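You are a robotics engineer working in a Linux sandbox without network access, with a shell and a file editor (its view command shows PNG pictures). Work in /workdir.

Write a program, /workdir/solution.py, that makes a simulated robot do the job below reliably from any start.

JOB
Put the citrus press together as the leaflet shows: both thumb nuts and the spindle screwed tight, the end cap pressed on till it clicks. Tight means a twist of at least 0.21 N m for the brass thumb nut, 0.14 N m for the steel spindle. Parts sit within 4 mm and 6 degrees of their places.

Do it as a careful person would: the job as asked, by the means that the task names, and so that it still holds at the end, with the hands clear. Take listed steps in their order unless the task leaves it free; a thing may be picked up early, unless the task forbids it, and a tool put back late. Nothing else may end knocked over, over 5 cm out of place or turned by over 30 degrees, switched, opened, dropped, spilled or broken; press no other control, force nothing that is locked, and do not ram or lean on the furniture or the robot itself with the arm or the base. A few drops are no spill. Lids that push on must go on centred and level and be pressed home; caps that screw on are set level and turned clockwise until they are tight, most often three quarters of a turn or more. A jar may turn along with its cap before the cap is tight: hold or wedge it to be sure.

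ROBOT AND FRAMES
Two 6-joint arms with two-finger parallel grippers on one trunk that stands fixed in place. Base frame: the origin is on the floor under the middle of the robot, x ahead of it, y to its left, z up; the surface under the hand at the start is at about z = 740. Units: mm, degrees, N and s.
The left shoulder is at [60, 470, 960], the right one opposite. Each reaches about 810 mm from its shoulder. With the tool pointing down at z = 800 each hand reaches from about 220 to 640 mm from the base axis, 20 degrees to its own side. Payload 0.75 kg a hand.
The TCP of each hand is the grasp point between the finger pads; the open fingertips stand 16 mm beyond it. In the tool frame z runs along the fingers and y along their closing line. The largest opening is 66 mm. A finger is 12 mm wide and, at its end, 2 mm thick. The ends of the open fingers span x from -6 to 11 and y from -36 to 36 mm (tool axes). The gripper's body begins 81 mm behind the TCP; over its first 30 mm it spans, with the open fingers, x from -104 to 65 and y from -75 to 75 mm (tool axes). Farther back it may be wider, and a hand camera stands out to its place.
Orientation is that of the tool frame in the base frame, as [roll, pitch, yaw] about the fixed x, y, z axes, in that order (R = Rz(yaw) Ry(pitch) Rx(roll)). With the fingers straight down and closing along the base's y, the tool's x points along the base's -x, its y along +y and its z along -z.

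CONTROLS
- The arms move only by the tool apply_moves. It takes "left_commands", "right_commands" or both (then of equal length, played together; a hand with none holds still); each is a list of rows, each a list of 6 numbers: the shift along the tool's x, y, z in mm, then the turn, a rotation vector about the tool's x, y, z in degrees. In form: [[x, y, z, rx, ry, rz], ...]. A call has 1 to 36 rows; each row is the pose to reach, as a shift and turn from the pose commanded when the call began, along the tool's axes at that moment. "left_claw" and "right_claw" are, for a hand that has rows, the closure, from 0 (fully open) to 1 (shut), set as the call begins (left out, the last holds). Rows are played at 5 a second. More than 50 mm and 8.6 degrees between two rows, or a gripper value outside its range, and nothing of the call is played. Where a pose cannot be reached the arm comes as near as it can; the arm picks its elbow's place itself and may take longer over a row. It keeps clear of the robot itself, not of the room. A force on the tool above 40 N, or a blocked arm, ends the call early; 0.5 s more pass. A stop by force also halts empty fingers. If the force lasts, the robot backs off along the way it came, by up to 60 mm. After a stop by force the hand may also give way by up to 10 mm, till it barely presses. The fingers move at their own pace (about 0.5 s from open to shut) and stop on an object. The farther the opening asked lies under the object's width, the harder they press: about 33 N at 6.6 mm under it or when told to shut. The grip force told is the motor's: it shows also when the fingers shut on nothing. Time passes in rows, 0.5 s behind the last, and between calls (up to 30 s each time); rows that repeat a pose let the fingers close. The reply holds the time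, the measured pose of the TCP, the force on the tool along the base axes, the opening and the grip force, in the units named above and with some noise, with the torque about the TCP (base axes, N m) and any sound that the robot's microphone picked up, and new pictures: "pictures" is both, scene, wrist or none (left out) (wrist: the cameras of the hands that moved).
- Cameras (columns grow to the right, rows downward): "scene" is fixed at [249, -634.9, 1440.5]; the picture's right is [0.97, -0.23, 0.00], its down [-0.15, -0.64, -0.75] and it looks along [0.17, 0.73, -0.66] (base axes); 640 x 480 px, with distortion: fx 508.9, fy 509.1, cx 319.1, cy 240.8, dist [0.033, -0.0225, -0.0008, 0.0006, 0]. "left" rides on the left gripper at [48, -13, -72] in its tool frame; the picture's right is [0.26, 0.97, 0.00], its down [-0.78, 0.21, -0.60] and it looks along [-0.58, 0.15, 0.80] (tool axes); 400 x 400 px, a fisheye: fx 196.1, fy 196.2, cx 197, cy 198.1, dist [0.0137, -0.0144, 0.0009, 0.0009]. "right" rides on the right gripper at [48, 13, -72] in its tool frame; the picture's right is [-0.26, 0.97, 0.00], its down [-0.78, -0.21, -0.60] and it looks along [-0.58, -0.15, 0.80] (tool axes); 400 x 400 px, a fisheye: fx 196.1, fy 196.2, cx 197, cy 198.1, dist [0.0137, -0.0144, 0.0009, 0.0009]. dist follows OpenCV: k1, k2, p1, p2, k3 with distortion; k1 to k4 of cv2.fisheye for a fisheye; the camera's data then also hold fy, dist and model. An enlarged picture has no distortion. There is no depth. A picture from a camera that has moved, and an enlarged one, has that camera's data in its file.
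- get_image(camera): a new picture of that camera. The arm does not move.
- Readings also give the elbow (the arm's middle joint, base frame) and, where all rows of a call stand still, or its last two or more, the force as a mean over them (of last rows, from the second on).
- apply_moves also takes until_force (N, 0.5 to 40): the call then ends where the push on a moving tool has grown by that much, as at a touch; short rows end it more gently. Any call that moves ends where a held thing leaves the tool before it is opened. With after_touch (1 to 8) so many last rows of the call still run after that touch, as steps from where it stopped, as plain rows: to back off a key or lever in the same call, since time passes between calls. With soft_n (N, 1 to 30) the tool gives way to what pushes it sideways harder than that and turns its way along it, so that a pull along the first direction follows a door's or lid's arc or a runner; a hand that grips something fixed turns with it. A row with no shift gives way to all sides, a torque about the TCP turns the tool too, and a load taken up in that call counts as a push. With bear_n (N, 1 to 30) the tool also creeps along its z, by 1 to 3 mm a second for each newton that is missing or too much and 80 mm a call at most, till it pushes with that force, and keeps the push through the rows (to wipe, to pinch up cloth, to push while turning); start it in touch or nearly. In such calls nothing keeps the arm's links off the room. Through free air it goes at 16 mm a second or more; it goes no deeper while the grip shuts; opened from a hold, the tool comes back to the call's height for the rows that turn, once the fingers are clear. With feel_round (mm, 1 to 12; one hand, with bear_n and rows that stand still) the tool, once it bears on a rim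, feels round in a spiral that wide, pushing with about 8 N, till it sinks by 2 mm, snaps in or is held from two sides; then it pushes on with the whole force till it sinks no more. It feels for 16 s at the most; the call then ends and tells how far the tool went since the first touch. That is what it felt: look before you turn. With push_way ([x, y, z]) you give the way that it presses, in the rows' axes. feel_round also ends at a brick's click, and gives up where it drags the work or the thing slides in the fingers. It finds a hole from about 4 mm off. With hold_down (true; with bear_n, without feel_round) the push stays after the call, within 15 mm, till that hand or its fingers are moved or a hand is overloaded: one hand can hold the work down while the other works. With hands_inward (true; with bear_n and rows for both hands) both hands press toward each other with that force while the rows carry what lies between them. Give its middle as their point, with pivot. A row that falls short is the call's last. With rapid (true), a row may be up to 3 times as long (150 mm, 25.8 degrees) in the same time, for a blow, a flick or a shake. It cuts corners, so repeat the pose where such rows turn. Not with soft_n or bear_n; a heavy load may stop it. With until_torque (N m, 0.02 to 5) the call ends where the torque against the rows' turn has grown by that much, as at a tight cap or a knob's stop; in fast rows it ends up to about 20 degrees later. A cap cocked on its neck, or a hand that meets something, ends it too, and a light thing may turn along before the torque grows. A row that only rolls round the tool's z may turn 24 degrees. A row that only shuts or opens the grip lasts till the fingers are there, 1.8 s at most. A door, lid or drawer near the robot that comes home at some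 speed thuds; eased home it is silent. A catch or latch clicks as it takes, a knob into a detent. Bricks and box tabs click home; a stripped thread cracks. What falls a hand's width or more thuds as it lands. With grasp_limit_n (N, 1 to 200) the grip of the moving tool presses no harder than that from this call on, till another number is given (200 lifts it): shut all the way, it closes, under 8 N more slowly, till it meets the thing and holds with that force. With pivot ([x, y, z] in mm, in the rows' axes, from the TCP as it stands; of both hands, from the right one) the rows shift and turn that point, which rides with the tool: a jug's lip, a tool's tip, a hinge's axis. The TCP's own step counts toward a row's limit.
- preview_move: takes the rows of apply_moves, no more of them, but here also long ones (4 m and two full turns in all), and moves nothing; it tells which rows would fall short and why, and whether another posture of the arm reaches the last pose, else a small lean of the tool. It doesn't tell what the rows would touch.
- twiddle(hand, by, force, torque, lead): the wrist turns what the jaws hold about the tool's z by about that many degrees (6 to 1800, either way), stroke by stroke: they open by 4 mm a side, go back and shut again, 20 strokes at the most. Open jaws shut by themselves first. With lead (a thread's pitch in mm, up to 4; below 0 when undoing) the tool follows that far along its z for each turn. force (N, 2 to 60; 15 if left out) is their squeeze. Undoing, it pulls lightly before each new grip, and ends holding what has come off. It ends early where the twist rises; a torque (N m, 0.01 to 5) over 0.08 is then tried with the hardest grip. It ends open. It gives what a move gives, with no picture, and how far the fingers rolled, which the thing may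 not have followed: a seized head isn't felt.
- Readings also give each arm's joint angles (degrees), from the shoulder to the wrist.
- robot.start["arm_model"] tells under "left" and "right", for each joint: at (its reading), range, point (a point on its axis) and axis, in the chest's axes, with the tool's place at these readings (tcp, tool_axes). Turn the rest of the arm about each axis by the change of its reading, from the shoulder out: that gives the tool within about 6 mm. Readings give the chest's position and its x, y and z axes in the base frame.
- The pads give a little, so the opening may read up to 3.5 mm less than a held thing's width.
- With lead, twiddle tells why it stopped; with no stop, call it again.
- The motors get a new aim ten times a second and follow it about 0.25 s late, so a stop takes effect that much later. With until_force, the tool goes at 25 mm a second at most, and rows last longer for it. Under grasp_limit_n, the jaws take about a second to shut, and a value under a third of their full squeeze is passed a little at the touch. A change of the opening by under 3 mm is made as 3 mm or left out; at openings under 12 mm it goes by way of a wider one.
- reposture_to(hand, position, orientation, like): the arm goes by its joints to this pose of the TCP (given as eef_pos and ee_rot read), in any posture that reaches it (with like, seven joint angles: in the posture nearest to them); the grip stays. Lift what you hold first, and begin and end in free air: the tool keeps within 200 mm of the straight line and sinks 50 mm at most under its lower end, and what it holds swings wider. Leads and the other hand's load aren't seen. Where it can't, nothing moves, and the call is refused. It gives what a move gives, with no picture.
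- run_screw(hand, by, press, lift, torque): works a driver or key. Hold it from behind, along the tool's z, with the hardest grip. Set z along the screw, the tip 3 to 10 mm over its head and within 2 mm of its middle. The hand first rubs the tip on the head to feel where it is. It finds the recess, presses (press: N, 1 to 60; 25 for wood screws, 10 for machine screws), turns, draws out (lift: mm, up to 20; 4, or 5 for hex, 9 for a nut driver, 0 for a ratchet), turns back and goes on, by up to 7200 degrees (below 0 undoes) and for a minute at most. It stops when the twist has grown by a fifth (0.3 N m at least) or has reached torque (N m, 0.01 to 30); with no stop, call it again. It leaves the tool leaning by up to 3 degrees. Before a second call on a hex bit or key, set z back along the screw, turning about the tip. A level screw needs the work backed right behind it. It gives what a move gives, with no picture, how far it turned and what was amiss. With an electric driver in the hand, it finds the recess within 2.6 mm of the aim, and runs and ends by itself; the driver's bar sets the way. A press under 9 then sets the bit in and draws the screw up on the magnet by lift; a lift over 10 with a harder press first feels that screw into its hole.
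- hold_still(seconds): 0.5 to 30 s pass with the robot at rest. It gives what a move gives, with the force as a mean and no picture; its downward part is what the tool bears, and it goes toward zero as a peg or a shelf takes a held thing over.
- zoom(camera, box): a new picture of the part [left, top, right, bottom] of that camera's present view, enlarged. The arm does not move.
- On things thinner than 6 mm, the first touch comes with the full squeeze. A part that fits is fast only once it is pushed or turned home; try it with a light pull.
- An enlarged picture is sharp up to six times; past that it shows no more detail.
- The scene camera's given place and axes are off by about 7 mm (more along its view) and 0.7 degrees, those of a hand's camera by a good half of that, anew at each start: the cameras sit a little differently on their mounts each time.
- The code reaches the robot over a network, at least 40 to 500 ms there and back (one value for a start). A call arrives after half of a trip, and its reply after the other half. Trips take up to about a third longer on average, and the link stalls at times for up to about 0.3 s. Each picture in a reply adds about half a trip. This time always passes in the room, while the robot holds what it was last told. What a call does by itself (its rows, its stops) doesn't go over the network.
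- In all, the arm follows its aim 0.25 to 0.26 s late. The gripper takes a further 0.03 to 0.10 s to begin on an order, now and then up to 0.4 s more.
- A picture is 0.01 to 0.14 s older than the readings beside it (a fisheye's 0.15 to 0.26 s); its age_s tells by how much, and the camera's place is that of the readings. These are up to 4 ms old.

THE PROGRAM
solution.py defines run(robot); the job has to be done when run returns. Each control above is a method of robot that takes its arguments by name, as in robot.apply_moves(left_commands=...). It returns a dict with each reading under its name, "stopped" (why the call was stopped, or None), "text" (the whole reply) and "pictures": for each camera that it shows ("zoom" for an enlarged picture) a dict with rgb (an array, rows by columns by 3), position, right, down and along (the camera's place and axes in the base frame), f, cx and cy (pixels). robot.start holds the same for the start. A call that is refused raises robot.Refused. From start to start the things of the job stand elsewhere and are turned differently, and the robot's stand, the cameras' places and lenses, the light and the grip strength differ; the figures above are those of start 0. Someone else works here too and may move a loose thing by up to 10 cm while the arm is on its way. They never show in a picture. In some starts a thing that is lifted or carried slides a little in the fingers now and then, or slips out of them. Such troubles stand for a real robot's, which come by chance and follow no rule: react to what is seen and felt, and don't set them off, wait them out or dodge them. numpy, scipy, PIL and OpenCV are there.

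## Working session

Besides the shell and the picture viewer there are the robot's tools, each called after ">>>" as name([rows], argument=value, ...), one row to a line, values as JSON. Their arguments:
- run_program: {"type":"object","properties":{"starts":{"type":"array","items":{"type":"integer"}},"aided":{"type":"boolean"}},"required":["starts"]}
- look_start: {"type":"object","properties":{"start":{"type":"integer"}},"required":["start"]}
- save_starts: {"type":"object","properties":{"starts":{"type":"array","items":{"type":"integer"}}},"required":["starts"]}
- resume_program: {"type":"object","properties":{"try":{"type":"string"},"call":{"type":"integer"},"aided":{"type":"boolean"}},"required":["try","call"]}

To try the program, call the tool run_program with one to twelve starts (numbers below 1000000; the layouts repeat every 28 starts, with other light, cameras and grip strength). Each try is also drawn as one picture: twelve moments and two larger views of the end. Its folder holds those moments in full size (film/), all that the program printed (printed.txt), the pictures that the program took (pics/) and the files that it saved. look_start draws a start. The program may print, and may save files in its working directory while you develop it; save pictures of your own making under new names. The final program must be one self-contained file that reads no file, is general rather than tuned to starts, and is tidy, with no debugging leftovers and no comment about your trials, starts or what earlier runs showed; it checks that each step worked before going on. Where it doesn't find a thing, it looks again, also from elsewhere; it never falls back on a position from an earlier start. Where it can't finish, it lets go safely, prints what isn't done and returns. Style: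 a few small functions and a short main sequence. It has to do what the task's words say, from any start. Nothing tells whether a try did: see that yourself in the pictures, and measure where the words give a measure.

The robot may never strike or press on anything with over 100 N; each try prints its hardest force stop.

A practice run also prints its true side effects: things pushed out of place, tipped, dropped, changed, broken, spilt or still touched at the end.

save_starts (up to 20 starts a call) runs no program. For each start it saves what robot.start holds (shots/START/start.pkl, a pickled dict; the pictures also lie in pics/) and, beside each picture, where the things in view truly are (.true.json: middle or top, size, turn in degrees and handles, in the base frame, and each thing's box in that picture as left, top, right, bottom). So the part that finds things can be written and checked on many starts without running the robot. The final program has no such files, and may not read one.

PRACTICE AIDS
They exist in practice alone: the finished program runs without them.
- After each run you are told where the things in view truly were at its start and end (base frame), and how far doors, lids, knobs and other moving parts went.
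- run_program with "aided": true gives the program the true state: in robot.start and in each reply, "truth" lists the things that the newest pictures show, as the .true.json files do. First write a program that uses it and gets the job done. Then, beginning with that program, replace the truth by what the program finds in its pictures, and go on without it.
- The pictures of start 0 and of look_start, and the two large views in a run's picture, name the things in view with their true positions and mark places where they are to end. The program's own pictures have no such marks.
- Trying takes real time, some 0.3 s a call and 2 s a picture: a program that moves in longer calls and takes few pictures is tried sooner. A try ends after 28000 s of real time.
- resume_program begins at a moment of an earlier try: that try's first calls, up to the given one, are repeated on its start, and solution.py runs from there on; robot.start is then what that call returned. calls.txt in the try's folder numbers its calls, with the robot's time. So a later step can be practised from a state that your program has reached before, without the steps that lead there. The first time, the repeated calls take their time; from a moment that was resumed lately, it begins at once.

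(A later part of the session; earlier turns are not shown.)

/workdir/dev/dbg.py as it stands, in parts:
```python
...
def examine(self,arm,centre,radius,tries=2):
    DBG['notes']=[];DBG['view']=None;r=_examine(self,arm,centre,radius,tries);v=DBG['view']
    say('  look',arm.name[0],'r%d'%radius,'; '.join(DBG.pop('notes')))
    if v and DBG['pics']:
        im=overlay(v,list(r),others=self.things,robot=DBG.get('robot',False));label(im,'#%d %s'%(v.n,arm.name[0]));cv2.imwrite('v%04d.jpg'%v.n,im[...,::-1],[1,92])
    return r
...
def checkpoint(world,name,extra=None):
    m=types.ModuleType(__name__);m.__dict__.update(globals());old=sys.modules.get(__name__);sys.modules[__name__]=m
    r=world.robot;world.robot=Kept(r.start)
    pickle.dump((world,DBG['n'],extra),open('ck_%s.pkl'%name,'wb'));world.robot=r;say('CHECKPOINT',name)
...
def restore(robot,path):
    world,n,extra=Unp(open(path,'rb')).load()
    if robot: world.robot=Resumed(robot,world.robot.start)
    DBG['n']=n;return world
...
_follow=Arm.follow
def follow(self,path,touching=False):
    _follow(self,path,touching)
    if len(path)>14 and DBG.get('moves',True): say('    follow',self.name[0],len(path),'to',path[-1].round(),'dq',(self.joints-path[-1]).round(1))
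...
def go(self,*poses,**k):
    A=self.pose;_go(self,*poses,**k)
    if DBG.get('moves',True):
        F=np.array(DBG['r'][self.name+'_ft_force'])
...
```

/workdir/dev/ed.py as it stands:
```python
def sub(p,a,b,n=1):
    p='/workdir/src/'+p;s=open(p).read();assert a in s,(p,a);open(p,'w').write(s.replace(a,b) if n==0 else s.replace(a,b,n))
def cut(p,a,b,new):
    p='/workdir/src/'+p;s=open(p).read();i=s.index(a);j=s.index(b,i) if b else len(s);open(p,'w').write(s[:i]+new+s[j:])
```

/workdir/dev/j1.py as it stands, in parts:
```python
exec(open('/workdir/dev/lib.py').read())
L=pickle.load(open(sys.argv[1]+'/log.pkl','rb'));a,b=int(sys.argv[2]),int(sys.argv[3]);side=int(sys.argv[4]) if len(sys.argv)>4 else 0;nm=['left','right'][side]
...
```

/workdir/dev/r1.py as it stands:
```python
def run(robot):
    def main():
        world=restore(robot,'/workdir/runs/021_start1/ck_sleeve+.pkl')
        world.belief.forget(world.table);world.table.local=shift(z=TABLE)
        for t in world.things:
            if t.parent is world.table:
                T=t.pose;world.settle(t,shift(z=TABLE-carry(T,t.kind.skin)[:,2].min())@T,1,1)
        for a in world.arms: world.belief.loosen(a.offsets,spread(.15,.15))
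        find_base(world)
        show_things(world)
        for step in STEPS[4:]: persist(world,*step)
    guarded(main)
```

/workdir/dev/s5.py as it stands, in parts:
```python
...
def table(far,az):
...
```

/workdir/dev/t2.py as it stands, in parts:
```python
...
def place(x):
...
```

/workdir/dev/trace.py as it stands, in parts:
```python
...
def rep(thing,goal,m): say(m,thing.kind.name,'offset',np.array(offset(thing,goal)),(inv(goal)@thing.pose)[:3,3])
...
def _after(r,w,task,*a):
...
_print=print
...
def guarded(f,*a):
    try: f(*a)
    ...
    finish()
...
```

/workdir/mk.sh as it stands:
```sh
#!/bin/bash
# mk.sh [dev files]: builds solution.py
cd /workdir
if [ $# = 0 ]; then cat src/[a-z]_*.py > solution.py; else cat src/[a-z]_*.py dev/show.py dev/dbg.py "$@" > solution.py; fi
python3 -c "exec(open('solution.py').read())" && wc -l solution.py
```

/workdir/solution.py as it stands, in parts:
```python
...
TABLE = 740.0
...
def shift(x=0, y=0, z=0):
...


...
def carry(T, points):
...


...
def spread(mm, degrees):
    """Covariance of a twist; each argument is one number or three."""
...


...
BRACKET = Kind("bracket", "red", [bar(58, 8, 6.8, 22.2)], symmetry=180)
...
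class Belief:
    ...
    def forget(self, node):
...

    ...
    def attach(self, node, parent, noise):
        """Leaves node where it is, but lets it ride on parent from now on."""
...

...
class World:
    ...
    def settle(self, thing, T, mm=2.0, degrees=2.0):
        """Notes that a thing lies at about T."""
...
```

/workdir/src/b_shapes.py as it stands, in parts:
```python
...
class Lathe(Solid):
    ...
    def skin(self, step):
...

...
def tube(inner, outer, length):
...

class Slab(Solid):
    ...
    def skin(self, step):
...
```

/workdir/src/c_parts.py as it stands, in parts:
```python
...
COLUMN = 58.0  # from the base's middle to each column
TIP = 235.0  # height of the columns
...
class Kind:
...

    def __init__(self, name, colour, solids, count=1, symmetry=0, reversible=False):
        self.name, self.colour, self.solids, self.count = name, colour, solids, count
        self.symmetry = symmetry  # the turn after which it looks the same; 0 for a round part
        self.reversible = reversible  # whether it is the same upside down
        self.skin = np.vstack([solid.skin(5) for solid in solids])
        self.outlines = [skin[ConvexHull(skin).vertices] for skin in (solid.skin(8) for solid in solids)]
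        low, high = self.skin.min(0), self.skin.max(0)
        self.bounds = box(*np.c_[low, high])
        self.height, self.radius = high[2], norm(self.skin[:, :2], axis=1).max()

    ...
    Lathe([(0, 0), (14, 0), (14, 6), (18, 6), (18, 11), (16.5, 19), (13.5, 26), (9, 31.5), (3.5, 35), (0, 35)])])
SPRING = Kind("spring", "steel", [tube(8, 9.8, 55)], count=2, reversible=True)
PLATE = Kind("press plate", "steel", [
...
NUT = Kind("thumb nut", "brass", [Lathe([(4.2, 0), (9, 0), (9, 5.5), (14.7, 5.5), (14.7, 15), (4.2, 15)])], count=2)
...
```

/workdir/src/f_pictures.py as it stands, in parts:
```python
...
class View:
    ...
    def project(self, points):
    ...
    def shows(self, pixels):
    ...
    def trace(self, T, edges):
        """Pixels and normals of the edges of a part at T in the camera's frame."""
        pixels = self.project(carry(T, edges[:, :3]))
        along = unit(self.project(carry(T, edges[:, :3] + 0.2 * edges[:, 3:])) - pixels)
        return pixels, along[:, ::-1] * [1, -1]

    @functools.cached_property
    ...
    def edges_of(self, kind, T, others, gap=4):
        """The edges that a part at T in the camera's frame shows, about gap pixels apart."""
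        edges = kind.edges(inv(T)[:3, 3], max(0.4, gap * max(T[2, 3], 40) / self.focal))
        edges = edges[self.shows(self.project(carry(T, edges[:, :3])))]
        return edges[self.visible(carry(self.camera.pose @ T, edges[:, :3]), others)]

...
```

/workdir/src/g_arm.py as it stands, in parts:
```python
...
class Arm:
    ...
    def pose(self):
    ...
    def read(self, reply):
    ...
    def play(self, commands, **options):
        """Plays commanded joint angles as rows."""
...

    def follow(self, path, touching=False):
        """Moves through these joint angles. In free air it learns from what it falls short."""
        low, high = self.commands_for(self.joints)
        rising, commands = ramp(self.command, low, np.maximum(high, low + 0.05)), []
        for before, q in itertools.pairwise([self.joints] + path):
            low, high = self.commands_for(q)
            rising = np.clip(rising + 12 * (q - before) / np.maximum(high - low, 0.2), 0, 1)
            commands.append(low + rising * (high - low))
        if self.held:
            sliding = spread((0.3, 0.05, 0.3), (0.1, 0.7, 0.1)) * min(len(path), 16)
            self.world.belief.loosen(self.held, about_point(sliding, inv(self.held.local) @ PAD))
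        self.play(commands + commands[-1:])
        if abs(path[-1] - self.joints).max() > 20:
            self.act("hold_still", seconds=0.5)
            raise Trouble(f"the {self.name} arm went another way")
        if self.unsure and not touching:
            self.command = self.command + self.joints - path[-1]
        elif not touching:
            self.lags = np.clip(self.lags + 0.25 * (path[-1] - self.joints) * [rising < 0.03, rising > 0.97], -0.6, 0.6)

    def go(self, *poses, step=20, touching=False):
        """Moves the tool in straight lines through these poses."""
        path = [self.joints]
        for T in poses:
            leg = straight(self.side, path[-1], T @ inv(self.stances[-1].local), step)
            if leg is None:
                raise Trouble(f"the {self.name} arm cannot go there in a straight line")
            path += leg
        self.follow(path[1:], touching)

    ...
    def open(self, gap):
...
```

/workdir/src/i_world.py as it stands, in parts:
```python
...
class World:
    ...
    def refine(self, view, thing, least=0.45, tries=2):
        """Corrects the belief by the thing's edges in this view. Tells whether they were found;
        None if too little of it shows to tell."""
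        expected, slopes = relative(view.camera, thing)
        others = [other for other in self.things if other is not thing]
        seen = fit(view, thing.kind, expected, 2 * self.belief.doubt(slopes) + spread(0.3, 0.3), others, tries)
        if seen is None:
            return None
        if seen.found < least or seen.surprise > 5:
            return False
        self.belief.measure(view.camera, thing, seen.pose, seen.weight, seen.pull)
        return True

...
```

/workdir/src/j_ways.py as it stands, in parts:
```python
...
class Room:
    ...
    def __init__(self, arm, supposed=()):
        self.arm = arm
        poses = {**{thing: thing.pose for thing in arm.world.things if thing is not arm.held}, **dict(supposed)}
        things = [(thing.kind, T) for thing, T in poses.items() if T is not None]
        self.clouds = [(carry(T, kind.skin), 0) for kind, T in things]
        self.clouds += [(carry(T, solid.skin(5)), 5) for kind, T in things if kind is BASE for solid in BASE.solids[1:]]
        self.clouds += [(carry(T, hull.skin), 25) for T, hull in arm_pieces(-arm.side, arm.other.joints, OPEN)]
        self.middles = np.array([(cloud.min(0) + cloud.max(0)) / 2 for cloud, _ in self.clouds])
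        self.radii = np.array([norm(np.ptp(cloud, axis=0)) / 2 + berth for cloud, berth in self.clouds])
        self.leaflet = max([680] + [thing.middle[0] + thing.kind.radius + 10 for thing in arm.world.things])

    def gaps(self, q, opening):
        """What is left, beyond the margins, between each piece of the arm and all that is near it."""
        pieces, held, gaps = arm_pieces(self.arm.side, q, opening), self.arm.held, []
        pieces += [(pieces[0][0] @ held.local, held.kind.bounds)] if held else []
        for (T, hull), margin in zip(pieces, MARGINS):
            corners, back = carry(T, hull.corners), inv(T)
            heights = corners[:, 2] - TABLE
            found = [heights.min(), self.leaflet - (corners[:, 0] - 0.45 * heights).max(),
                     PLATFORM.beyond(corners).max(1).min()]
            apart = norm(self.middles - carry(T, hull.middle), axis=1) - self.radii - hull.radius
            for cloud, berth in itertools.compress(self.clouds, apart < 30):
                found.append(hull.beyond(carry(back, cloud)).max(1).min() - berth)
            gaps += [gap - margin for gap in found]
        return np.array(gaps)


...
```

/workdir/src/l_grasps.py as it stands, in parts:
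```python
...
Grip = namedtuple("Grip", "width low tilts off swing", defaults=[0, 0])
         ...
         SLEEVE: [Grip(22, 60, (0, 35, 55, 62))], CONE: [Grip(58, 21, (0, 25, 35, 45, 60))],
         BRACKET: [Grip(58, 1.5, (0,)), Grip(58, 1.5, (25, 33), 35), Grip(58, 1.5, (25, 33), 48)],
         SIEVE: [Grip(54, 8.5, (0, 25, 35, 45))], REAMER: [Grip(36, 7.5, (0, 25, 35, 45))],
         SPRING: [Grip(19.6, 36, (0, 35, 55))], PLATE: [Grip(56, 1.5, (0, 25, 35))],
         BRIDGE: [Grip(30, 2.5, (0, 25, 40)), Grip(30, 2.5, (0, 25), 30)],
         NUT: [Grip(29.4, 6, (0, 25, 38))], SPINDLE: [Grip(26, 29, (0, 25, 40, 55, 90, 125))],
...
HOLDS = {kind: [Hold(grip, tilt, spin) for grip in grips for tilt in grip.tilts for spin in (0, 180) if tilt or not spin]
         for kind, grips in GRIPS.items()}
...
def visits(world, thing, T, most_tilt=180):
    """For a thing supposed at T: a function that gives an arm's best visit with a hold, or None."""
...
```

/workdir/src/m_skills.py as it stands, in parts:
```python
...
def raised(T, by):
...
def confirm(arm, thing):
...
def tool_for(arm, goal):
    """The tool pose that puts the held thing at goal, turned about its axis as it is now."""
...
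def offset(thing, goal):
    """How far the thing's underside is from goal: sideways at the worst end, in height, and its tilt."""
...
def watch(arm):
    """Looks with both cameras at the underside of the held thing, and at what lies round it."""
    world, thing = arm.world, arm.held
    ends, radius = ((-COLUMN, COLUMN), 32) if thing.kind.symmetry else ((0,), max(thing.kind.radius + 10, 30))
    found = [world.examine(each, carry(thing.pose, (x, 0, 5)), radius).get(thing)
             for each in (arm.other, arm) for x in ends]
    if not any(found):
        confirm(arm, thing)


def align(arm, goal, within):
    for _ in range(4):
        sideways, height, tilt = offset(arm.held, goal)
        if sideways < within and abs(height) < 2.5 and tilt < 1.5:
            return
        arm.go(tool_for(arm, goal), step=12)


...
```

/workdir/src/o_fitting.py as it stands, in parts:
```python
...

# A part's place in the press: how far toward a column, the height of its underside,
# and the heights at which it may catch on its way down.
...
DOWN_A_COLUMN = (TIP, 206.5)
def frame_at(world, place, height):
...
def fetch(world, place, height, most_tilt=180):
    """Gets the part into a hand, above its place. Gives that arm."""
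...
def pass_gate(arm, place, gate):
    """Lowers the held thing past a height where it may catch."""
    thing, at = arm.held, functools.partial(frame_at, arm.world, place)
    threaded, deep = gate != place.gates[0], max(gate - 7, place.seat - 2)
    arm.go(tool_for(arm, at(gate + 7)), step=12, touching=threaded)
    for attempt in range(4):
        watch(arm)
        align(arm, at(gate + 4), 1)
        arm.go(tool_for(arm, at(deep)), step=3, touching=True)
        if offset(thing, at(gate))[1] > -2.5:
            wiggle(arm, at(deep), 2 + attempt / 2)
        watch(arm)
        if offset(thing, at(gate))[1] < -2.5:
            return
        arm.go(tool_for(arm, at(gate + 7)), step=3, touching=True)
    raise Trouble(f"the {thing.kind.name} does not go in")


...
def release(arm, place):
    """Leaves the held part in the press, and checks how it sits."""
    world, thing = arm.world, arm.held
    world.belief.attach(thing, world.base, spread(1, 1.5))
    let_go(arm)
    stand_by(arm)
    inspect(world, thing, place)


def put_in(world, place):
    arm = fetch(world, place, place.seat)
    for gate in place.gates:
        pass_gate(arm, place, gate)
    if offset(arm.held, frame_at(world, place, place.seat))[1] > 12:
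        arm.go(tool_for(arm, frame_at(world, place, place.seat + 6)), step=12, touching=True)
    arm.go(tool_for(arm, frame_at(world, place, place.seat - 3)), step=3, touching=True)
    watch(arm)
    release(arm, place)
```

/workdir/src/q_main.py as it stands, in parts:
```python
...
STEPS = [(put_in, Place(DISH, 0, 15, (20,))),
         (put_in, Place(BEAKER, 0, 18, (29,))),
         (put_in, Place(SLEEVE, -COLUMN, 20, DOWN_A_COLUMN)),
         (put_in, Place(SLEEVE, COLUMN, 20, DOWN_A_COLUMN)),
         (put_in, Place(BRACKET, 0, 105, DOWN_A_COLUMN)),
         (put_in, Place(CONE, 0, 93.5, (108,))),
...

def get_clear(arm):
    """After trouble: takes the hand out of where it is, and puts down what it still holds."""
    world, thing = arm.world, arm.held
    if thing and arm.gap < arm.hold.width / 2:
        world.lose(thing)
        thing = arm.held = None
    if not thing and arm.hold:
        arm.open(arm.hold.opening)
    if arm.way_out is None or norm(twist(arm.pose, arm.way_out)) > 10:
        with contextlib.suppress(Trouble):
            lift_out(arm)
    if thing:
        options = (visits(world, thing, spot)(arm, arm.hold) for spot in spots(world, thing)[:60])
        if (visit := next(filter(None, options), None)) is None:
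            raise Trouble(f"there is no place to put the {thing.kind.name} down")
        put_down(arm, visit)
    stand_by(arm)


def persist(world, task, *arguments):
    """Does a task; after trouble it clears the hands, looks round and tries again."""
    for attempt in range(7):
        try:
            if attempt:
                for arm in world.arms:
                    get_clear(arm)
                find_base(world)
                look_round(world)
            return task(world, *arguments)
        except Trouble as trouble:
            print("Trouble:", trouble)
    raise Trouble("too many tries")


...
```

```bash
cd /workdir; cat > /tmp/e.py <<'EOF'
import sys; sys.path.insert(0,'/workdir/dev')
from ed import *
sub('f_pictures.py','''        edges = edges[self.shows(self.project(carry(T, edges[:, :3])))]
        return edges[self.visible''','''        pixels = self.project(carry(T, edges[:, :3]))
        apart = np.sort(np.unique(np.round(pixels * 2 / gap) @ (1, 1e4), return_index=True)[1])
        edges = edges[apart[self.shows(pixels[apart])]]
        return edges[self.visible''')
sub('l_grasps.py','''         BRACKET: [Grip(58, 1.5, (0,)), Grip(58, 1.5, (25, 33), 35), Grip(58, 1.5, (25, 33), 48)],
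''','''         BRACKET: [Grip(58, 1.5, (0, 10, 25, 35))],
''')
sub('l_grasps.py','[Grip(30, 2.5, (0, 25, 40)), Grip(30, 2.5, (0, 25), 30)]','[Grip(30, 2.5, (0, 25, 40))]')
cut('m_skills.py','''    found = [world.examine(each, carry(thing.pose, (x, 0, 5))''','''def align(''','''    for each in (arm.other, arm):
        found = [world.examine(each, carry(thing.pose, (x, 0, 5)), radius).get(thing) for x in ends]
        if False in found and True not in found:
            confirm(each, thing)


''')
sub('g_arm.py','def follow(self, path, touching=False):','def follow(self, path, touching=False, **options):')
sub('g_arm.py','self.play(commands + commands[-1:])','self.play(commands + commands[-1:], **options)')
sub('g_arm.py','def go(self, *poses, step=20, touching=False):','def go(self, *poses, step=20, touching=False, **options):')
sub('g_arm.py','self.follow(path[1:], touching)','self.follow(path[1:], touching, **options)')
cut('o_fitting.py','''# A part's place''','''DOWN_A''','''# A part's place in the press: how far toward a column, the height of its underside, the heights at
# which it may catch on its way down, and how far it slides by itself where the hand cannot follow.
Place = namedtuple("Place", "kind x seat gates slide", defaults=[0])
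''')
sub('o_fitting.py','''        if offset(thing, at(gate))[1] < -2.5:
            return
''','''        sideways, height, _ = offset(thing, at(gate))
        if sideways < 4 and height < -2.5:
            return
''')
sub('o_fitting.py','''    world.belief.attach(thing, world.base, spread(1, 1.5))
''','''    world.belief.attach(thing, world.base, spread(1, 1.5))
    thing.local = raised(thing.local, -place.slide)
''')
cut('o_fitting.py','def put_in(',None,'''def put_in(world, place):
    lowest = place.seat + place.slide
    arm = fetch(world, place, lowest)
    for gate in place.gates:
        pass_gate(arm, place, gate)
    if offset(arm.held, frame_at(world, place, lowest))[1] > 12:
        arm.go(tool_for(arm, frame_at(world, place, lowest + 6)), step=12, touching=True, until_force=20)
    arm.go(tool_for(arm, frame_at(world, place, lowest - 3 * (not place.slide))), step=3, touching=True)
    watch(arm)
    release(arm, place)


''')
sub('q_main.py','Place(BRACKET, 0, 105, DOWN_A_COLUMN)','Place(BRACKET, 0, 105, DOWN_A_COLUMN, 55)')
EOF
python3 /tmp/e.py
sed -i 's/def follow(self,path,touching=False):/def follow(self,path,touching=False,**k):/; s/_follow(self,path,touching)/_follow(self,path,touching,**k)/' dev/dbg.py
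cat >> dev/trace.py <<'EOF'
_persist=persist
def once(world,task,*a):
    task(world,*a);_after(0,world,task,*a)
EOF
sed -i 's/for step in STEPS\[4:\]: persist(world,\*step)/for step in STEPS[4:]: persist(world,*step)/' dev/r1.py
sed -i 's/for attempt in range(7):/for attempt in range(TRIES):/' src/q_main.py; sed -i 's/^def get_clear/TRIES = 7\n\n\ndef get_clear/' src/q_main.py; sed -i '1i TRIES=3' dev/r1.py
./mk.sh dev/trace.py dev/r1.py
cat > /tmp/t.py <<'EOF'
import os
os.chdir('/tmp')
exec(open('/workdir/solution.py').read())
world=restore(None,'/workdir/runs/021_start1/ck_sleeve+.pkl')
world.belief.forget(world.table);world.table.local=shift(z=TABLE)
for t in world.things:
    if t.parent is world.table:
        T=t.pose;world.settle(t,shift(z=TABLE-carry(T,t.kind.skin)[:,2].min())@T,1,1)
b=[t for t in world.things if t.kind is BRACKET]
for h in (150,155,160,165,170):
    v=visits(world,b[0],world.base.pose@shift(z=h));p=visits(world,b[0],b[0].pose)
    _print(h,[(hd.tilt,v(world.arms[0],hd) and round(v(world.arms[0],hd).cost,1),p(world.arms[0],hd) and round(p(world.arms[0],hd).cost,1)) for hd in HOLDS[BRACKET]])
EOF
python3 /tmp/t.py
```

```text
2034 solution.py
150 [(0, None, np.float64(1.9)), (10, None, np.float64(1.9)), (10, np.float64(1.3), np.float64(1.9)), (25, None, np.float64(1.9)), (25, None, np.float64(1.9)), (35, None, np.float64(2.0)), (35, None, np.float64(1.9))]
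155 [(0, None, np.float64(1.9)), (10, None, np.float64(1.9)), (10, np.float64(1.0), np.float64(1.9)), (25, None, np.float64(1.9)), (25, None, np.float64(1.9)), (35, None, np.float64(2.0)), (35, None, np.float64(1.9))]
160 [(0, np.float64(1.4), np.float64(1.9)), (10, None, np.float64(1.9)), (10, np.float64(1.0), np.float64(1.9)), (25, None, np.float64(1.9)), (25, None, np.float64(1.9)), (35, None, np.float64(2.0)), (35, None, np.float64(1.9))]
165 [(0, np.float64(1.0), np.float64(1.9)), (10, None, np.float64(1.9)), (10, np.float64(1.0), np.float64(1.9)), (25, None, np.float64(1.9)), (25, np.float64(1.6), np.float64(1.9)), (35, None, np.float64(2.0)), (35, None, np.float64(1.9))]
170 [(0, np.float64(0.9), np.float64(1.9)), (10, np.float64(1.2), np.float64(1.9)), (10, np.float64(1.0), np.float64(1.9)), (25, None, np.float64(1.9)), (25, np.float64(1.2), np.float64(1.9)), (35, None, np.float64(2.0)), (35, np.float64(1.5), np.float64(1.9))]
```

```bash
cd /workdir; sed -i 's/DOWN_A_COLUMN, 55)/DOWN_A_COLUMN, 50)/' src/q_main.py; ./mk.sh dev/trace.py dev/r1.py
```

```text
2034 solution.py
```

>>> resume_program(try="021_start1", call=567)

```text
start 1: the program ran to its end; ended at 1121 s after 274 calls; force stops 0; side effects: cp spring0 is still touched; picture: runs/023_start1/film.png
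truly, at the start (base frame, mm): press base middle [449.0, 123.0, 857.0], turned -88.0 degrees; black drip dish middle [628.0, 314.0, 747.0], turned -85.0 degrees; juice beaker middle [708.0, 296.0, 770.0], turned 82.0 degrees; wide red bracket middle [539.0, 308.0, 744.0], turned -92.0 degrees; juice cone middle [352.0, -39.0, 754.0], turned -156.0 degrees; brass pip sieve middle [295.0, -163.0, 748.0], turned -110.0 degrees; ribbed reamer middle [314.0, -246.0, 757.0], turned -56.0 degrees; black sleeve middle [642.0, -131.0, 782.0], turned 98.0 degrees; return spring middle [519.0, -287.0, 767.0], turned 11.0 degrees; black sleeve middle [548.0, -28.0, 782.0], turned 60.0 degrees; return spring middle [385.0, -222.0, 767.0], turned 22.0 degrees; domed press plate middle [381.0, 322.0, 751.0], turned -88.0 degrees; narrow red bridge middle [299.0, 342.0, 747.0], turned -78.0 degrees; black handwheel middle [336.0, 193.0, 746.0], turned 79.0 degrees; brass thumb nut middle [357.0, 115.0, 747.0], turned 83.0 degrees; brass thumb nut middle [546.0, 162.0, 747.0], turned 58.0 degrees
truly, at the end (base frame, mm): press base middle [412.0, 119.0, 857.0], turned -111.0 degrees; black drip dish middle [412.0, 118.0, 761.0], turned -64.0 degrees; juice beaker middle [414.0, 117.0, 788.0], turned 89.0 degrees; wide red bracket middle [413.0, 119.0, 849.0], turned 69.0 degrees; juice cone middle [414.0, 117.0, 847.0], turned -148.0 degrees; brass pip sieve middle [413.0, 117.0, 863.0], turned -36.0 degrees; ribbed reamer middle [412.0, 118.0, 881.0], turned -94.0 degrees; black sleeve middle [434.0, 173.0, 802.0], turned -174.0 degrees; return spring middle [432.0, 173.0, 1023.0], turned 22.0 degrees; black sleeve middle [392.0, 65.0, 802.0], turned 43.0 degrees; return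 spring middle [391.0, 65.0, 880.0], turned 90.0 degrees; domed press plate middle [381.0, 322.0, 751.0], turned -88.0 degrees; narrow red bridge middle [299.0, 342.0, 747.0], turned -78.0 degrees; black handwheel middle [305.0, 185.0, 746.0], turned 79.0 degrees; brass thumb nut middle [286.0, 14.0, 747.0], turned 81.0 degrees; brass thumb nut middle [546.0, 162.0, 747.0], turned 58.0 degrees
```

```bash
cd /workdir; grep -v "  look\|    go\|follow\|  cal" runs/023_start1/dbg.txt | cut -c1-260; echo; tail -60 runs/023_start1/dbg.txt | cut -c1-200
```

```text
   0.0 #569 base(412,122,-0) sleev(433,175,20) bridg(296,346,0) sleev(391,68,20) brack(538,312,0) cap(307,101,0) rack(503,-168,0) dish(412,121,14) reame(312,-246,0) plate(379,326,0) cone(350,-37,-0) nut(545,165,0) sieve(293,-162,0) beake(411,121,19) sprin(518,
   0.0 #569 PICK bracket left [538. 312.] -> [412. 122. 895.] tilt 10 cost 3.3
 738.7 #580   held gap 57.4 in hand [ 1.01  0.24 -0.07  0.37 -0.36  0.06]
 760.6 #600  gate 235 bracket offset [ 1.48 -6.55  0.08] [-0.31  1.26 -6.64]
 768.3 #611  gate 206.5 bracket offset [ 1.61 -9.06  0.3 ] [-0.98  1.26 -9.17]
 783.7 #623 DONE bracket offset [1.29 0.8  0.19] [0.82 0.84 0.67]
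 783.7 #623 CHECKPOINT bracket
 783.7 #623 PICK juice cone left [350. -37.] -> [411. 122. 834.] tilt 45 cost 5.5
 805.9 #636   held gap 57.1 in hand [-0.13  0.23  0.02  0.4   0.23 -0.4 ]
 820.9 #646  gate 108 juice cone offset [ 1.94 -5.62  0.31] [-1.79  0.73 -5.62]
 835.6 #655 DONE juice cone offset [1.41 0.62 0.17] [-0.86 -1.12  0.62]
 835.6 #655 CHECKPOINT cone
 835.6 #655 PICK pip sieve left [ 293. -162.] -> [411. 122. 856.] tilt 45 cost 5.5
 860.1 #669   held gap 52.6 in hand [-0.5   0.1   0.7   0.05  0.34 -0.05]
 873.0 #679  gate 122.5 pip sieve offset [ 1.13 -6.03  0.44] [-0.89 -0.7  -6.03]
 887.4 #688 DONE pip sieve offset [1.31 0.12 0.22] [-1.29 -0.19  0.12]
 887.4 #688 CHECKPOINT sieve
 887.4 #688 PICK reamer right [ 312. -246.] -> [285. -75. 740.] tilt 0 cost 1.1
 909.8 #699   held gap 34.9 in hand [-0.97 -0.5   1.24 -0.52  7.49 -0.03]
 925.7 #710 PICK reamer left [287. -70.] -> [411. 122. 865.] tilt 0 cost 3.8
 950.2 #725   held gap 34.7 in hand [ 0.15  0.16 -0.32 -0.41 -1.43  0.01]
 968.8 #740  gate 131.5 reamer offset [ 0.75 -6.34  0.58] [-0.47  0.58 -6.34]
 982.3 #750 DONE reamer offset [1.4  0.09 3.31] [-0.08 -1.4   0.09]
 982.3 #750 CHECKPOINT reamer
 982.3 #750 PICK spring right [ 384. -221.] -> [391.  68. 853.] tilt 35 cost 2.4
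1005.0 #762   held gap 18.5 in hand [ 1.19  0.02 -0.45  0.27  0.6  -0.19]
1022.8 #777  gate 235 spring offset [ 0.91 -6.91  0.7 ] [-0.78 -0.46 -6.91]
1027.6 #785  gate 206.5 spring offset [ 2.32 -9.15  2.71] [-2.32  0.   -9.15]
1046.1 #795 DONE spring offset [ 0.66 -0.61  2.47] [-0.53  0.39 -0.61]
1046.1 #795 CHECKPOINT spring-
1046.1 #795 PICK spring right [ 518. -286.] -> [ 300. -105.  740.] tilt 0 cost 0.9
1068.4 #808   held gap 18.5 in hand [ 0.91 -0.11 -0.4  -0.85 -0.07  0.  ]
1084.7 #819 PICK spring left [ 299. -105.] -> [432. 176. 853.] tilt 35 cost 2.2
1106.2 #831   held gap 18.7 in hand [ 1.32 -0.01  0.24  0.03 -0.01 -0.02]
1116.5 #840 PRINT Trouble: the spring is not where it was ['put_in', 'pass_gate', 'watch', 'confirm']
1120.6 #841 PRINT Trouble: there is no place to put the spring down ['get_clear']
1120.6 #841 PRINT Trouble: there is no place to put the spring down ['get_clear']
1120.6 #841 Traceback (most recent call last):
  File "solution.py", line 2015, in guarded
    try: f(*a)
         ~^^^^
  File "solution.py", line 2033, in main
    for step in STEPS[4:]: persist(world,*step)
                           ~~~~~~~^^^^^^^^^^^^^
  File "solution.py", line 1993, in g
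    r=f(*a,**k)
  File "solution.py", line 1877, in persist
    raise Trouble("too many tries")
<run_path>.Trouble: too many tries

1120.6 #841 real 393 s cpu 68 s

1046.1 #795 DONE spring offset [ 0.66 -0.61  2.47] [-0.53  0.39 -0.61]
1046.1 #795 CHECKPOINT spring-
1046.1 #795 PICK spring right [ 518. -286.] -> [ 300. -105.  740.] tilt 0 cost 0.9
1056.3 #798   look r r40 rack 0.85 n119 s2.4; spring 0.57 n211 s1.4
1058.4 #799     go r by [ -0.7   3.4 -65.1] err [-0.7 -1.6 -2.5] 0.34 F [ 0. -0.  2.] 
1058.4 #800   look r r40 rack 0.83 n55 s2.0; spring 0.58 n235 s1.2
1059.8 #801     go r by [1.6 2.5 0.7] err [ 2.5 -1.7 -0.3] 0.32 F [-4. -1.  2.] 
1060.9 #802     go r by [-2.5  1.7  0.3] err [ 0.4 -1.6  0.6] 0.27 F [ 6.  2. -2.] 
1062.6 #803     go r by [ -0.4   1.6 -29.6] err [-2.3 -1.1 -1.4] 0.39 F [-0. -0.  1.] 
1063.6 #804     go r by [2.3 1.1 1.4] err [-0.3 -0.2  0.5] 0.16 F [-4. -1.  1.] 
1066.8 #806     go r by [ 0.  0. 15.] err [ 0.7 -0.3  2.4] 0.61 F [ 1.  0. -3.] 
1068.4 #807     go r by [-0.7  0.7 76.3] err [ 0.3  0.9 -1. ] 0.39 F [-1.  1. -3.] 
1068.4 #808   look r r40 spring 0.67 n162 s0.9
1068.4 #808   held gap 18.5 in hand [ 0.91 -0.11 -0.4  -0.85 -0.07  0.  ]
1071.7 #810   look r r40 spring 0.68 n161 s2.5
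1073.7 #811     go r by [  2.8  -0.6 -74.8] err [-0.4 -0.7 -0.9] 0.28 F [1. 0. 1.] 
1073.7 #812   look r r40 spring 0.64 n162 s1.3
1075.1 #813     go r by [ 1.4  0.4 -4.5] err [-0.2 -0.2 -0.5] 0.21 F [-2. -3.  1.] 
1076.5 #814     go r by [ 0.2  0.2 -8.5] err [0.5 1.1 2.2] 0.37 F [-2. -3.  5.] T
1079.9 #816     go r by [ 0.  0. 25.] err [0.2 1.4 0.7] 0.37 F [ 0.  0. -2.] 
1081.5 #817     go r by [-2.3 -1.6 64. ] err [0.1 0.5 1.1] 0.23 F [ 2.  1. -2.] 
1081.5 #818   look r r40 spring 0.58 n227 s1.8
1084.7 #819 PICK spring left [ 299. -105.] -> [432. 176. 853.] tilt 35 cost 2.2
1095.2 #821     follow l 36 to [-69.  37.  76.  10.  33. -16.] dq [-0.2  0.3  0.3 -0.4  0.5  0.5]
1096.6 #823   look l r40 spring 0.68 n198 s2.1
1098.4 #824     go l by [  2.7  -1.5 -58.7] err [-0.6 -1.3  1.5] 0.27 F [ 0. -0.  2.] 
1098.4 #825   look l r40 spring 0.68 n224 s1.5
1099.8 #826     go l by [ 1.2  1.7 -2.3] err [-1.  -1.2  0.8] 0.31 F [ 0. -1.  1.] 
1101.4 #827     go l by [  1.    1.2 -26.4] err [ 0.7  0.7 -0.5] 0.17 F [0. 0. 2.] 
1104.6 #829     go l by [ 0.  0. 15.] err [-0.3  0.2 -1.1] 0.24 F [ 0. -0. -4.] 
1106.2 #830     go l by [-0.3 -0.8 71. ] err [ 0.7  2.1 -1. ] 0.41 F [-0. -1. -3.] 
1106.2 #831   look l r40 spring 0.64 n192 s0.9
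1106.2 #831   held gap 18.7 in hand [ 1.32 -0.01  0.24  0.03 -0.01 -0.02]
1112.1 #832     follow l 23 to [-44.   1.  97.  17.  51. -30.] dq [ 0.4 -0.5  0.8 -0.3 -0.   0.4]
1112.1 #833   look r r30 base 0.62 n148 s1.0; X spring 0.41 n86 s1.1
1112.1 #834   look r r40 base 0.53 n89 s0.5; X spring 0.44 n83 s1.0
1112.1 #835   look r r54 base 0.53 n91 s0.5; spring 0.47 n85 s0.9
1112.1 #836   look l r30 base 0.73 n123 s1.8; spring 0.63 n132 s1.1
1116.5 #837     go l by [  2.2  -2.2 -17.5] err [-1.3 -0.8  0.1] 0.30 F [ 0. -0.  3.] 
1116.5 #838   look r r30 base 0.66 n206 s1.0; X spring 0.35 n89 s1.1
1116.5 #839   look r r40 base 0.62 n140 s0.6; X spring 0.39 n93 s1.1
1116.5 #840   look r r54 base 0.61 n131 s0.5; X spring 0.38 n86 s0.6
1116.5 #840 PRINT Trouble: the spring is not where it was ['put_in', 'pass_gate', 'watch', 'confirm']
1120.6 #841     go l by [ 0.  0. 15.] err [ 0.6  0.6 -0.9] 0.38 F [ 0.  0. -2.] 
1120.6 #841 PRINT Trouble: there is no place to put the spring down ['get_clear']
1120.6 #841 PRINT Trouble: there is no place to put the spring down ['get_clear']
1120.6 #841 Traceback (most recent call last):
  File "solution.py", line 2015, in guarded
    try: f(*a)
         ~^^^^
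  File "solution.py", line 2033, in main
    for step in STEPS[4:]: persist(world,*step)
                           ~~~~~~~^^^^^^^^^^^^^
  File "solution.py", line 1993, in g
    r=f(*a,**k)
  File "solution.py", line 1877, in persist
    raise Trouble("too many tries")
<run_path>.Trouble: too many tries

1120.6 #841 real 393 s cpu 68 s
```

```bash
cd /workdir; cat > /tmp/e.py <<'EOF'
import sys; sys.path.insert(0,'/workdir/dev')
from ed import *
sub('i_world.py','if seen.found < least or','if seen.found < least * thing.kind.crispness or')
sub('c_parts.py','symmetry=0, reversible=False):','symmetry=0, reversible=False, crispness=1.0):')
sub('c_parts.py','''        self.skin = np.vstack([solid.skin(5)''','''        self.crispness = crispness  # how much of the modelled edges shows in pictures
        self.skin = np.vstack([solid.skin(5)''')
sub('c_parts.py','[tube(8, 9.8, 55)], count=2, reversible=True)','[tube(8, 9.8, 55)], count=2, reversible=True, crispness=0.7)')
sub('j_ways.py','''        self.arm = arm
''','''        self.arm, self.held = arm, None if arm.held in dict(supposed) else arm.held
''')
sub('j_ways.py','q, opening), self.arm.held, []','q, opening), self.held, []')
EOF
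python3 /tmp/e.py
cat > dev/r2.py <<'EOF'
TRIES=3
def run(robot):
    def main():
        world=restore(robot,'/workdir/runs/023_start1/ck_spring-.pkl')
        for step in STEPS[9:]: persist(world,*step)
        place=Place(NUT,COLUMN,220.5,(TIP,))
        arm=fetch(world,place,place.seat,0);at=functools.partial(frame_at,world,place)
        arm.go(tool_for(arm,at(TIP+7)),step=12);watch(arm);align(arm,at(TIP+4),.7)
        checkpoint(world,'nut_over')
        for h in (233,230,226):
            arm.go(tool_for(arm,at(h)),step=3,touching=True);watch(arm);rep(arm.held,at(0),'NUT at')
    guarded(main)
EOF
./mk.sh dev/trace.py dev/r2.py; python3 mont.py v/a.png 4 0.8 runs/023_start1/v0{622,623,687,688,749,750,838,836}.jpg
```

```text
2034 solution.py
```

>>> resume_program(try="023_start1", call=795)

```text
start 1: the program ran to its end; ended at 1400 s after 315 calls; force stops 0; side effects: cp nut0 is still touched; picture: runs/024_start1/film.png
truly, at the start (base frame, mm): press base middle [449.0, 123.0, 857.0], turned -88.0 degrees; black drip dish middle [628.0, 314.0, 747.0], turned -85.0 degrees; juice beaker middle [708.0, 296.0, 770.0], turned 82.0 degrees; wide red bracket middle [539.0, 308.0, 744.0], turned -92.0 degrees; juice cone middle [352.0, -39.0, 754.0], turned -156.0 degrees; brass pip sieve middle [295.0, -163.0, 748.0], turned -110.0 degrees; ribbed reamer middle [314.0, -246.0, 757.0], turned -56.0 degrees; black sleeve middle [642.0, -131.0, 782.0], turned 98.0 degrees; return spring middle [519.0, -287.0, 767.0], turned 11.0 degrees; black sleeve middle [548.0, -28.0, 782.0], turned 60.0 degrees; return spring middle [385.0, -222.0, 767.0], turned 22.0 degrees; domed press plate middle [381.0, 322.0, 751.0], turned -88.0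 degrees; narrow red bridge middle [299.0, 342.0, 747.0], turned -78.0 degrees; black handwheel middle [336.0, 193.0, 746.0], turned 79.0 degrees; brass thumb nut middle [357.0, 115.0, 747.0], turned 83.0 degrees; brass thumb nut middle [546.0, 162.0, 747.0], turned 58.0 degrees
truly, at the end (base frame, mm): press base middle [412.0, 119.0, 857.0], turned -111.0 degrees; black drip dish middle [413.0, 117.0, 761.0], turned -64.0 degrees; juice beaker middle [414.0, 117.0, 788.0], turned 89.0 degrees; wide red bracket middle [413.0, 118.0, 849.0], turned 69.0 degrees; juice cone middle [412.0, 117.0, 847.0], turned -148.0 degrees; brass pip sieve middle [411.0, 118.0, 863.0], turned -41.0 degrees; ribbed reamer middle [410.0, 119.0, 885.0], turned -104.0 degrees; black sleeve middle [434.0, 173.0, 802.0], turned -174.0 degrees; return spring middle [434.0, 172.0, 880.0], turned 12.0 degrees; black sleeve middle [392.0, 65.0, 802.0], turned 43.0 degrees; return spring middle [392.0, 65.0, 880.0], turned 90.0 degrees; domed press plate middle [412.0, 119.0, 919.0], turned -111.0 degrees; narrow red bridge middle [413.0, 119.0, 954.0], turned -111.0 degrees; black handwheel middle [305.0, 185.0, 746.0], turned 79.0 degrees; brass thumb nut middle [433.0, 173.0, 976.0], turned 104.0 degrees; brass thumb nut middle [546.0, 162.0, 747.0], turned 58.0 degrees
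```

View /workdir/v/a.png

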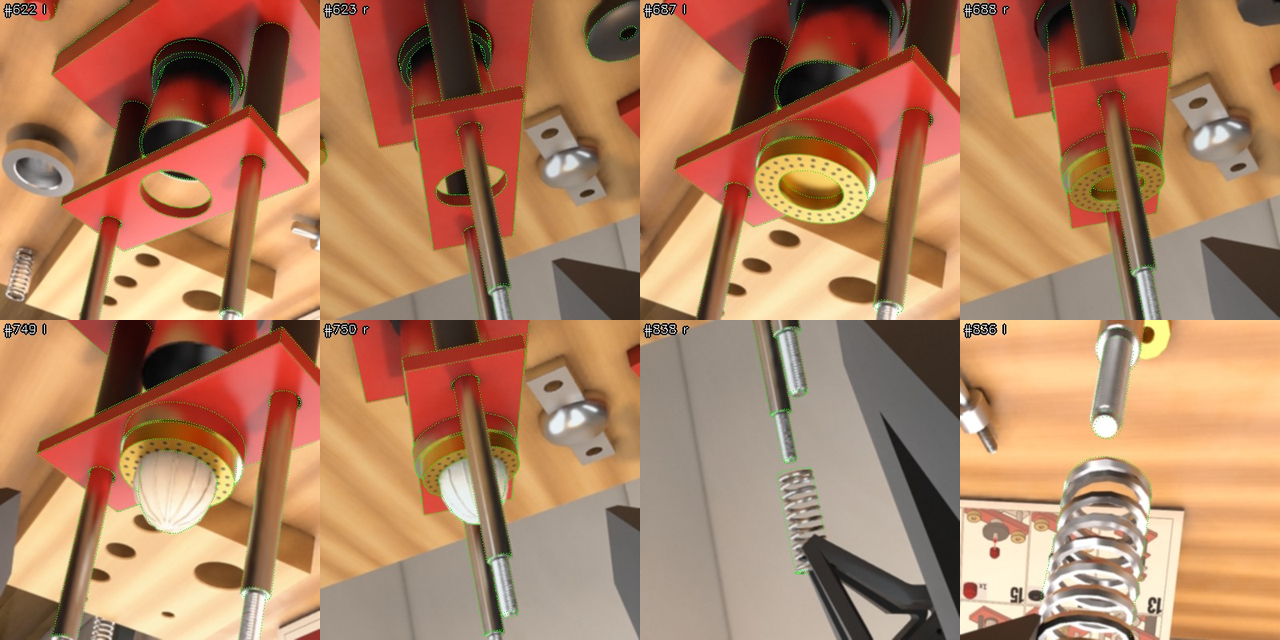

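```bash
cd /workdir; grep -v "  look\|    go\|follow\|  cal" runs/024_start1/dbg.txt | cut -c1-200; grep -n "reamer" runs/024_start1/dbg.txt | cut -c1-200 | head -20;  tail -22 runs/024_start1/dbg.txt | cut -c1-200
```

```text
   0.0 #795 PICK spring right [ 518. -286.] -> [ 300. -105.  740.] tilt 0 cost 0.9
1068.5 #809   held gap 18.5 in hand [-0.23 -0.33 -1.1  -0.63  1.64 -0.01]
1084.7 #820 PICK spring left [ 297. -107.] -> [432. 176. 853.] tilt 35 cost 2.2
1104.0 #831   held gap 18.7 in hand [ 0.84  0.02  0.04  0.19  0.31 -0.13]
1115.8 #841  gate 235 spring offset [ 2.25 -5.96  0.17] [-0.09 -2.25 -5.96]
1122.6 #850  gate 206.5 spring offset [ 0.42 -4.91  2.66] [-0.18 -0.38 -4.91]
1139.4 #860 DONE spring offset [ 0.67 -0.07  0.28] [ 0.05 -0.67 -0.07]
1139.4 #860 CHECKPOINT spring+
1139.4 #860 PICK press plate left [379. 326.] -> [411. 121. 908.] tilt 0 cost 2.4
1157.0 #873   held gap 55.3 in hand [-0.67 -0.09 -0.15 -0.27  0.43 -0.  ]
1170.5 #890  gate 235 press plate offset [ 0.55 -7.26  0.29] [-0.22  0.43 -7.49]
1181.8 #902 PRINT Trouble: the press plate is not where it was ['put_in', 'pass_gate', 'watch', 'confirm']
1259.3 #987 base(411,121,0) sleev(433,175,20) bridg(296,345,0) sleev(390,67,20) brack(411,122,105) cap(308,101,-0) rack(504,-169,-0) dish(412,120,14) reame(412,121,126,T3) plate(451,360,-0) cone(412,1
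1259.3 #987 PICK press plate left [451. 360.] -> [411. 122. 908.] tilt 0 cost 2.3
1276.7 #998   held gap 55.3 in hand [ 0.52 -0.01 -0.35 -0.33  0.5  -0.  ]
1292.3 #1018  gate 235 press plate offset [ 0.88 -9.02  0.29] [-0.18  0.75 -9.05]
1305.6 #1030  gate 206.5 press plate offset [ 0.98 -7.5   0.29] [-0.08  0.79 -7.71]
1322.5 #1042 DONE press plate offset [0.83 0.92 0.17] [-0.75 -0.33  0.78]
1322.5 #1042 CHECKPOINT plate
1322.5 #1042 PICK bridge left [296. 345.] -> [411. 122. 947.] tilt 0 cost 1.7
1339.1 #1054   held gap 29.7 in hand [ 0.46 -0.12 -0.74 -0.83  0.76 -0.01]
1351.7 #1071  gate 235 bridge offset [ 1.17 -6.55  0.04] [-0.    0.95 -6.58]
1366.7 #1083 DONE bridge offset [0.87 1.15 0.3 ] [ 0.48 -0.69  1.03]
1366.7 #1083 CHECKPOINT bridge
1366.7 #1083 PICK thumb nut left [284.  16.] -> [432. 176. 960.] tilt 0 cost 1.7
1385.6 #1094   held gap 28.8 in hand [-1.27 -0.    0.56 -0.06  0.74 -0.  ]
1393.7 #1101 CHECKPOINT nut_over
1395.0 #1104 NUT at thumb nut offset [  0.64 233.49   0.12] [ -0.36   0.52 233.49]
1397.1 #1107 NUT at thumb nut offset [  0.01 229.32   0.12] [  0.    -0.01 229.32]
1399.2 #1110 NUT at thumb nut offset [  0.27 229.2    0.43] [  0.22   0.17 229.2 ]
1399.2 #1110 real 646 s cpu 52 s
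56:1129.1 #853   look r r30 base 0.79 n244 s1.3; bracket 0.74 n237 s2.4; X reamer 0.33 n49 s2.2; cone 0.46 n82 s1.2; sieve 0.60 n98 s3.2; spring 0.50 n33 s0.9
61:1139.4 #859   look l r42 base 0.65 n144 s0.6; sleeve 0.87 n53 s0.7; bracket 0.90 n247 s2.0; X reamer 0.38 n96 s2.5; cone 0.62 n129 s3.6; sieve 0.89 n154 s2.1; spring 0.67 n115 s1.5
62:1139.4 #860   look r r42 base 0.79 n249 s0.8; bracket 0.79 n161 s1.2; reamer 0.47 n49 s2.6; X cone 0.44 n78 s1.4; sieve 0.69 n100 s4.1; spring 0.52 n49 s1.1
93:1170.5 #888   look r r91 base 0.88 n96 s0.2; reamer 0.64 n29 s1.6; plate 0.46 n298 s0.8; spring 0.58 n42 s1.0
100:1174.2 #894   look r r91 base 0.62 n118 s1.4; bracket 0.84 n57 s1.1; X reamer 0.41 n44 s2.0; X plate 0.43 n302 s0.9; sieve 0.63 n42 s2.5; spring 0.57 n22 s0.2; spring 0.51 n59 s0.4
101:1174.2 #895   look r r105 base 0.76 n95 s1.1; bracket 0.91 n66 s0.9; X reamer 0.29 n37 s1.3; plate 0.46 n255 s0.6; cone 0.58 n56 s1.1; sieve 0.66 n78 s2.6; spring 0.57 n20 s0.1; spring 0.55 n71 s0
107:1181.8 #901   look r r91 base 0.47 n145 s0.8; bracket 0.82 n71 s1.2; X reamer 0.42 n45 s1.8; X plate 0.39 n306 s0.9; cone 0.55 n53 s1.4; sieve 0.69 n89 s2.8; spring 0.56 n16 s0.2; spring 0.54 n79 
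108:1181.8 #902   look r r105 base 0.57 n129 s0.6; bracket 0.89 n95 s1.3; X reamer 0.23 n37 s0.9; X plate 0.44 n255 s0.5; cone 0.58 n64 s1.3; sieve 0.74 n77 s2.2; spring 0.62 n83 s0.5
166:1292.3 #1015   look r r91 base 0.81 n104 s0.1; reamer 0.57 n30 s1.6; X plate 0.44 n294 s1.2; spring 0.59 n42 s1.1
167:1292.3 #1016   look r r105 base 0.86 n90 s0.2; bracket 0.85 n48 s1.6; reamer 0.57 n36 s1.3; plate 0.46 n256 s0.6; sieve 0.47 n40 s1.3; spring 0.65 n36 s0.3; spring 0.45 n53 s1.2
174:1298.1 #1022   look r r91 base 0.68 n117 s1.0; bracket 0.89 n59 s1.4; reamer 0.50 n41 s1.5; X plate 0.43 n309 s1.5; X sieve 0.35 n38 s1.8; spring 0.60 n24 s0.5; spring 0.52 n60 s0.9
175:1298.1 #1023   look r r105 base 0.74 n103 s0.4; bracket 0.90 n64 s1.3; reamer 0.54 n37 s1.1; plate 0.47 n255 s0.8; cone 0.48 n53 s0.7; sieve 0.68 n78 s2.8; spring 0.66 n22 s0.3; spring 0.59 n67 s0
186:1311.9 #1033   look r r32 base 0.66 n207 s1.1; X reamer 0.45 n31 s1.7; plate 0.55 n337 s1.4; sieve 0.69 n97 s1.8
187:1311.9 #1034   look r r32 base 0.77 n243 s1.0; X reamer 0.30 n29 s0.4; plate 0.55 n327 s1.2; spring 0.56 n77 s2.1
192:1322.5 #1041   look l r93 base 0.79 n194 s1.6; sleeve 0.92 n25 s0.3; bracket 0.93 n238 s1.6; reamer 0.60 n41 s0.6; plate 0.70 n352 s1.2; cone 0.80 n63 s3.6; sieve 0.86 n115 s1.7; beaker 0.66 n68 s
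193:1322.5 #1042   look r r93 base 0.75 n202 s0.6; bracket 0.88 n108 s1.4; X reamer 0.39 n26 s0.9; plate 0.56 n290 s2.0; cone 0.52 n83 s2.1; sieve 0.74 n81 s1.7; spring 0.60 n60 s1.3
236:1366.7 #1082   look l r89 base 0.74 n104 s1.0; bridge 0.97 n317 s0.9; bracket 0.90 n87 s1.3; reamer 0.50 n44 s0.8; plate 0.70 n333 s1.8; cone 0.85 n58 s3.7; sieve 0.87 n120 s1.7; spring 0.65 n41 s
237:1366.7 #1083   look r r89 base 0.69 n93 s0.6; bridge 0.84 n278 s2.1; bracket 0.97 n40 s0.7; X reamer 0.41 n26 s0.9; plate 0.52 n264 s1.1; cone 0.72 n32 s1.5; sieve 0.69 n67 s1.9; spring 0.60 n16 s
1385.6 #1094   look l r31 nut 0.60 n246 s0.5
1385.6 #1094   held gap 28.8 in hand [-1.27 -0.    0.56 -0.06  0.74 -0.  ]
1389.7 #1096   look r r30 base 0.48 n72 s0.4; nut 0.85 n98 s0.9
1389.7 #1097   look l r30 base 0.79 n64 s1.0; nut 0.59 n251 s0.5
1391.7 #1098     go l by [ -0.6  -0.7 -19.4] err [ 0.9  0.9 -1.5] 0.29 F [ 1. -0.  2.] 
1391.7 #1099   look r r30 base 0.52 n69 s0.4; bridge 0.87 n302 s1.5; nut 0.84 n103 s0.3
1391.7 #1100   look l r30 base 0.95 n44 s0.4; bridge 0.78 n258 s3.0; nut 0.61 n252 s0.6
1393.7 #1101     go l by [ 0.1 -0.9 -1.4] err [-0.1  0.2 -1.7] 0.17 F [ 3. -2.  0.] 
1393.7 #1101 CHECKPOINT nut_over
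1395.0 #1102     go l by [ 0.1 -0.2 -4.3] err [0.6 0.2 0.8] 0.13 F [ 5. -2.  1.] T
1395.0 #1103   look r r30 base 0.63 n59 s0.4; bridge 0.85 n311 s1.8; nut 0.77 n103 s0.8
1395.0 #1104   look l r30 base 0.89 n53 s0.6; bridge 0.76 n245 s2.0; nut 0.62 n248 s0.5
1395.0 #1104 NUT at thumb nut offset [  0.64 233.49   0.12] [ -0.36   0.52 233.49]
1397.1 #1105     go l by [ 0.6  0.2 -3.5] err [ 1.3  0.5 -0.6] 0.25 F [ 6. -4.  5.] T
1397.1 #1106   look r r30 base 0.64 n56 s0.6; bridge 0.83 n310 s1.6; nut 0.83 n102 s1.0
1397.1 #1107   look l r30 base 0.91 n56 s1.0; bridge 0.81 n220 s2.0; nut 0.60 n246 s0.6
1397.1 #1107 NUT at thumb nut offset [  0.01 229.32   0.12] [  0.    -0.01 229.32]
1399.2 #1108     go l by [ 0.  -0.  -3.3] err [1.1 0.8 2.9] 0.51 F [-2.  1.  7.] T
1399.2 #1109   look r r30 base 0.66 n55 s0.5; bridge 0.84 n315 s1.4; nut 0.78 n104 s0.8
1399.2 #1110   look l r30 base 0.90 n57 s1.1; bridge 0.78 n207 s2.0; nut 0.60 n249 s0.7
1399.2 #1110 NUT at thumb nut offset [  0.27 229.2    0.43] [  0.22   0.17 229.2 ]
1399.2 #1110 real 646 s cpu 52 s
```

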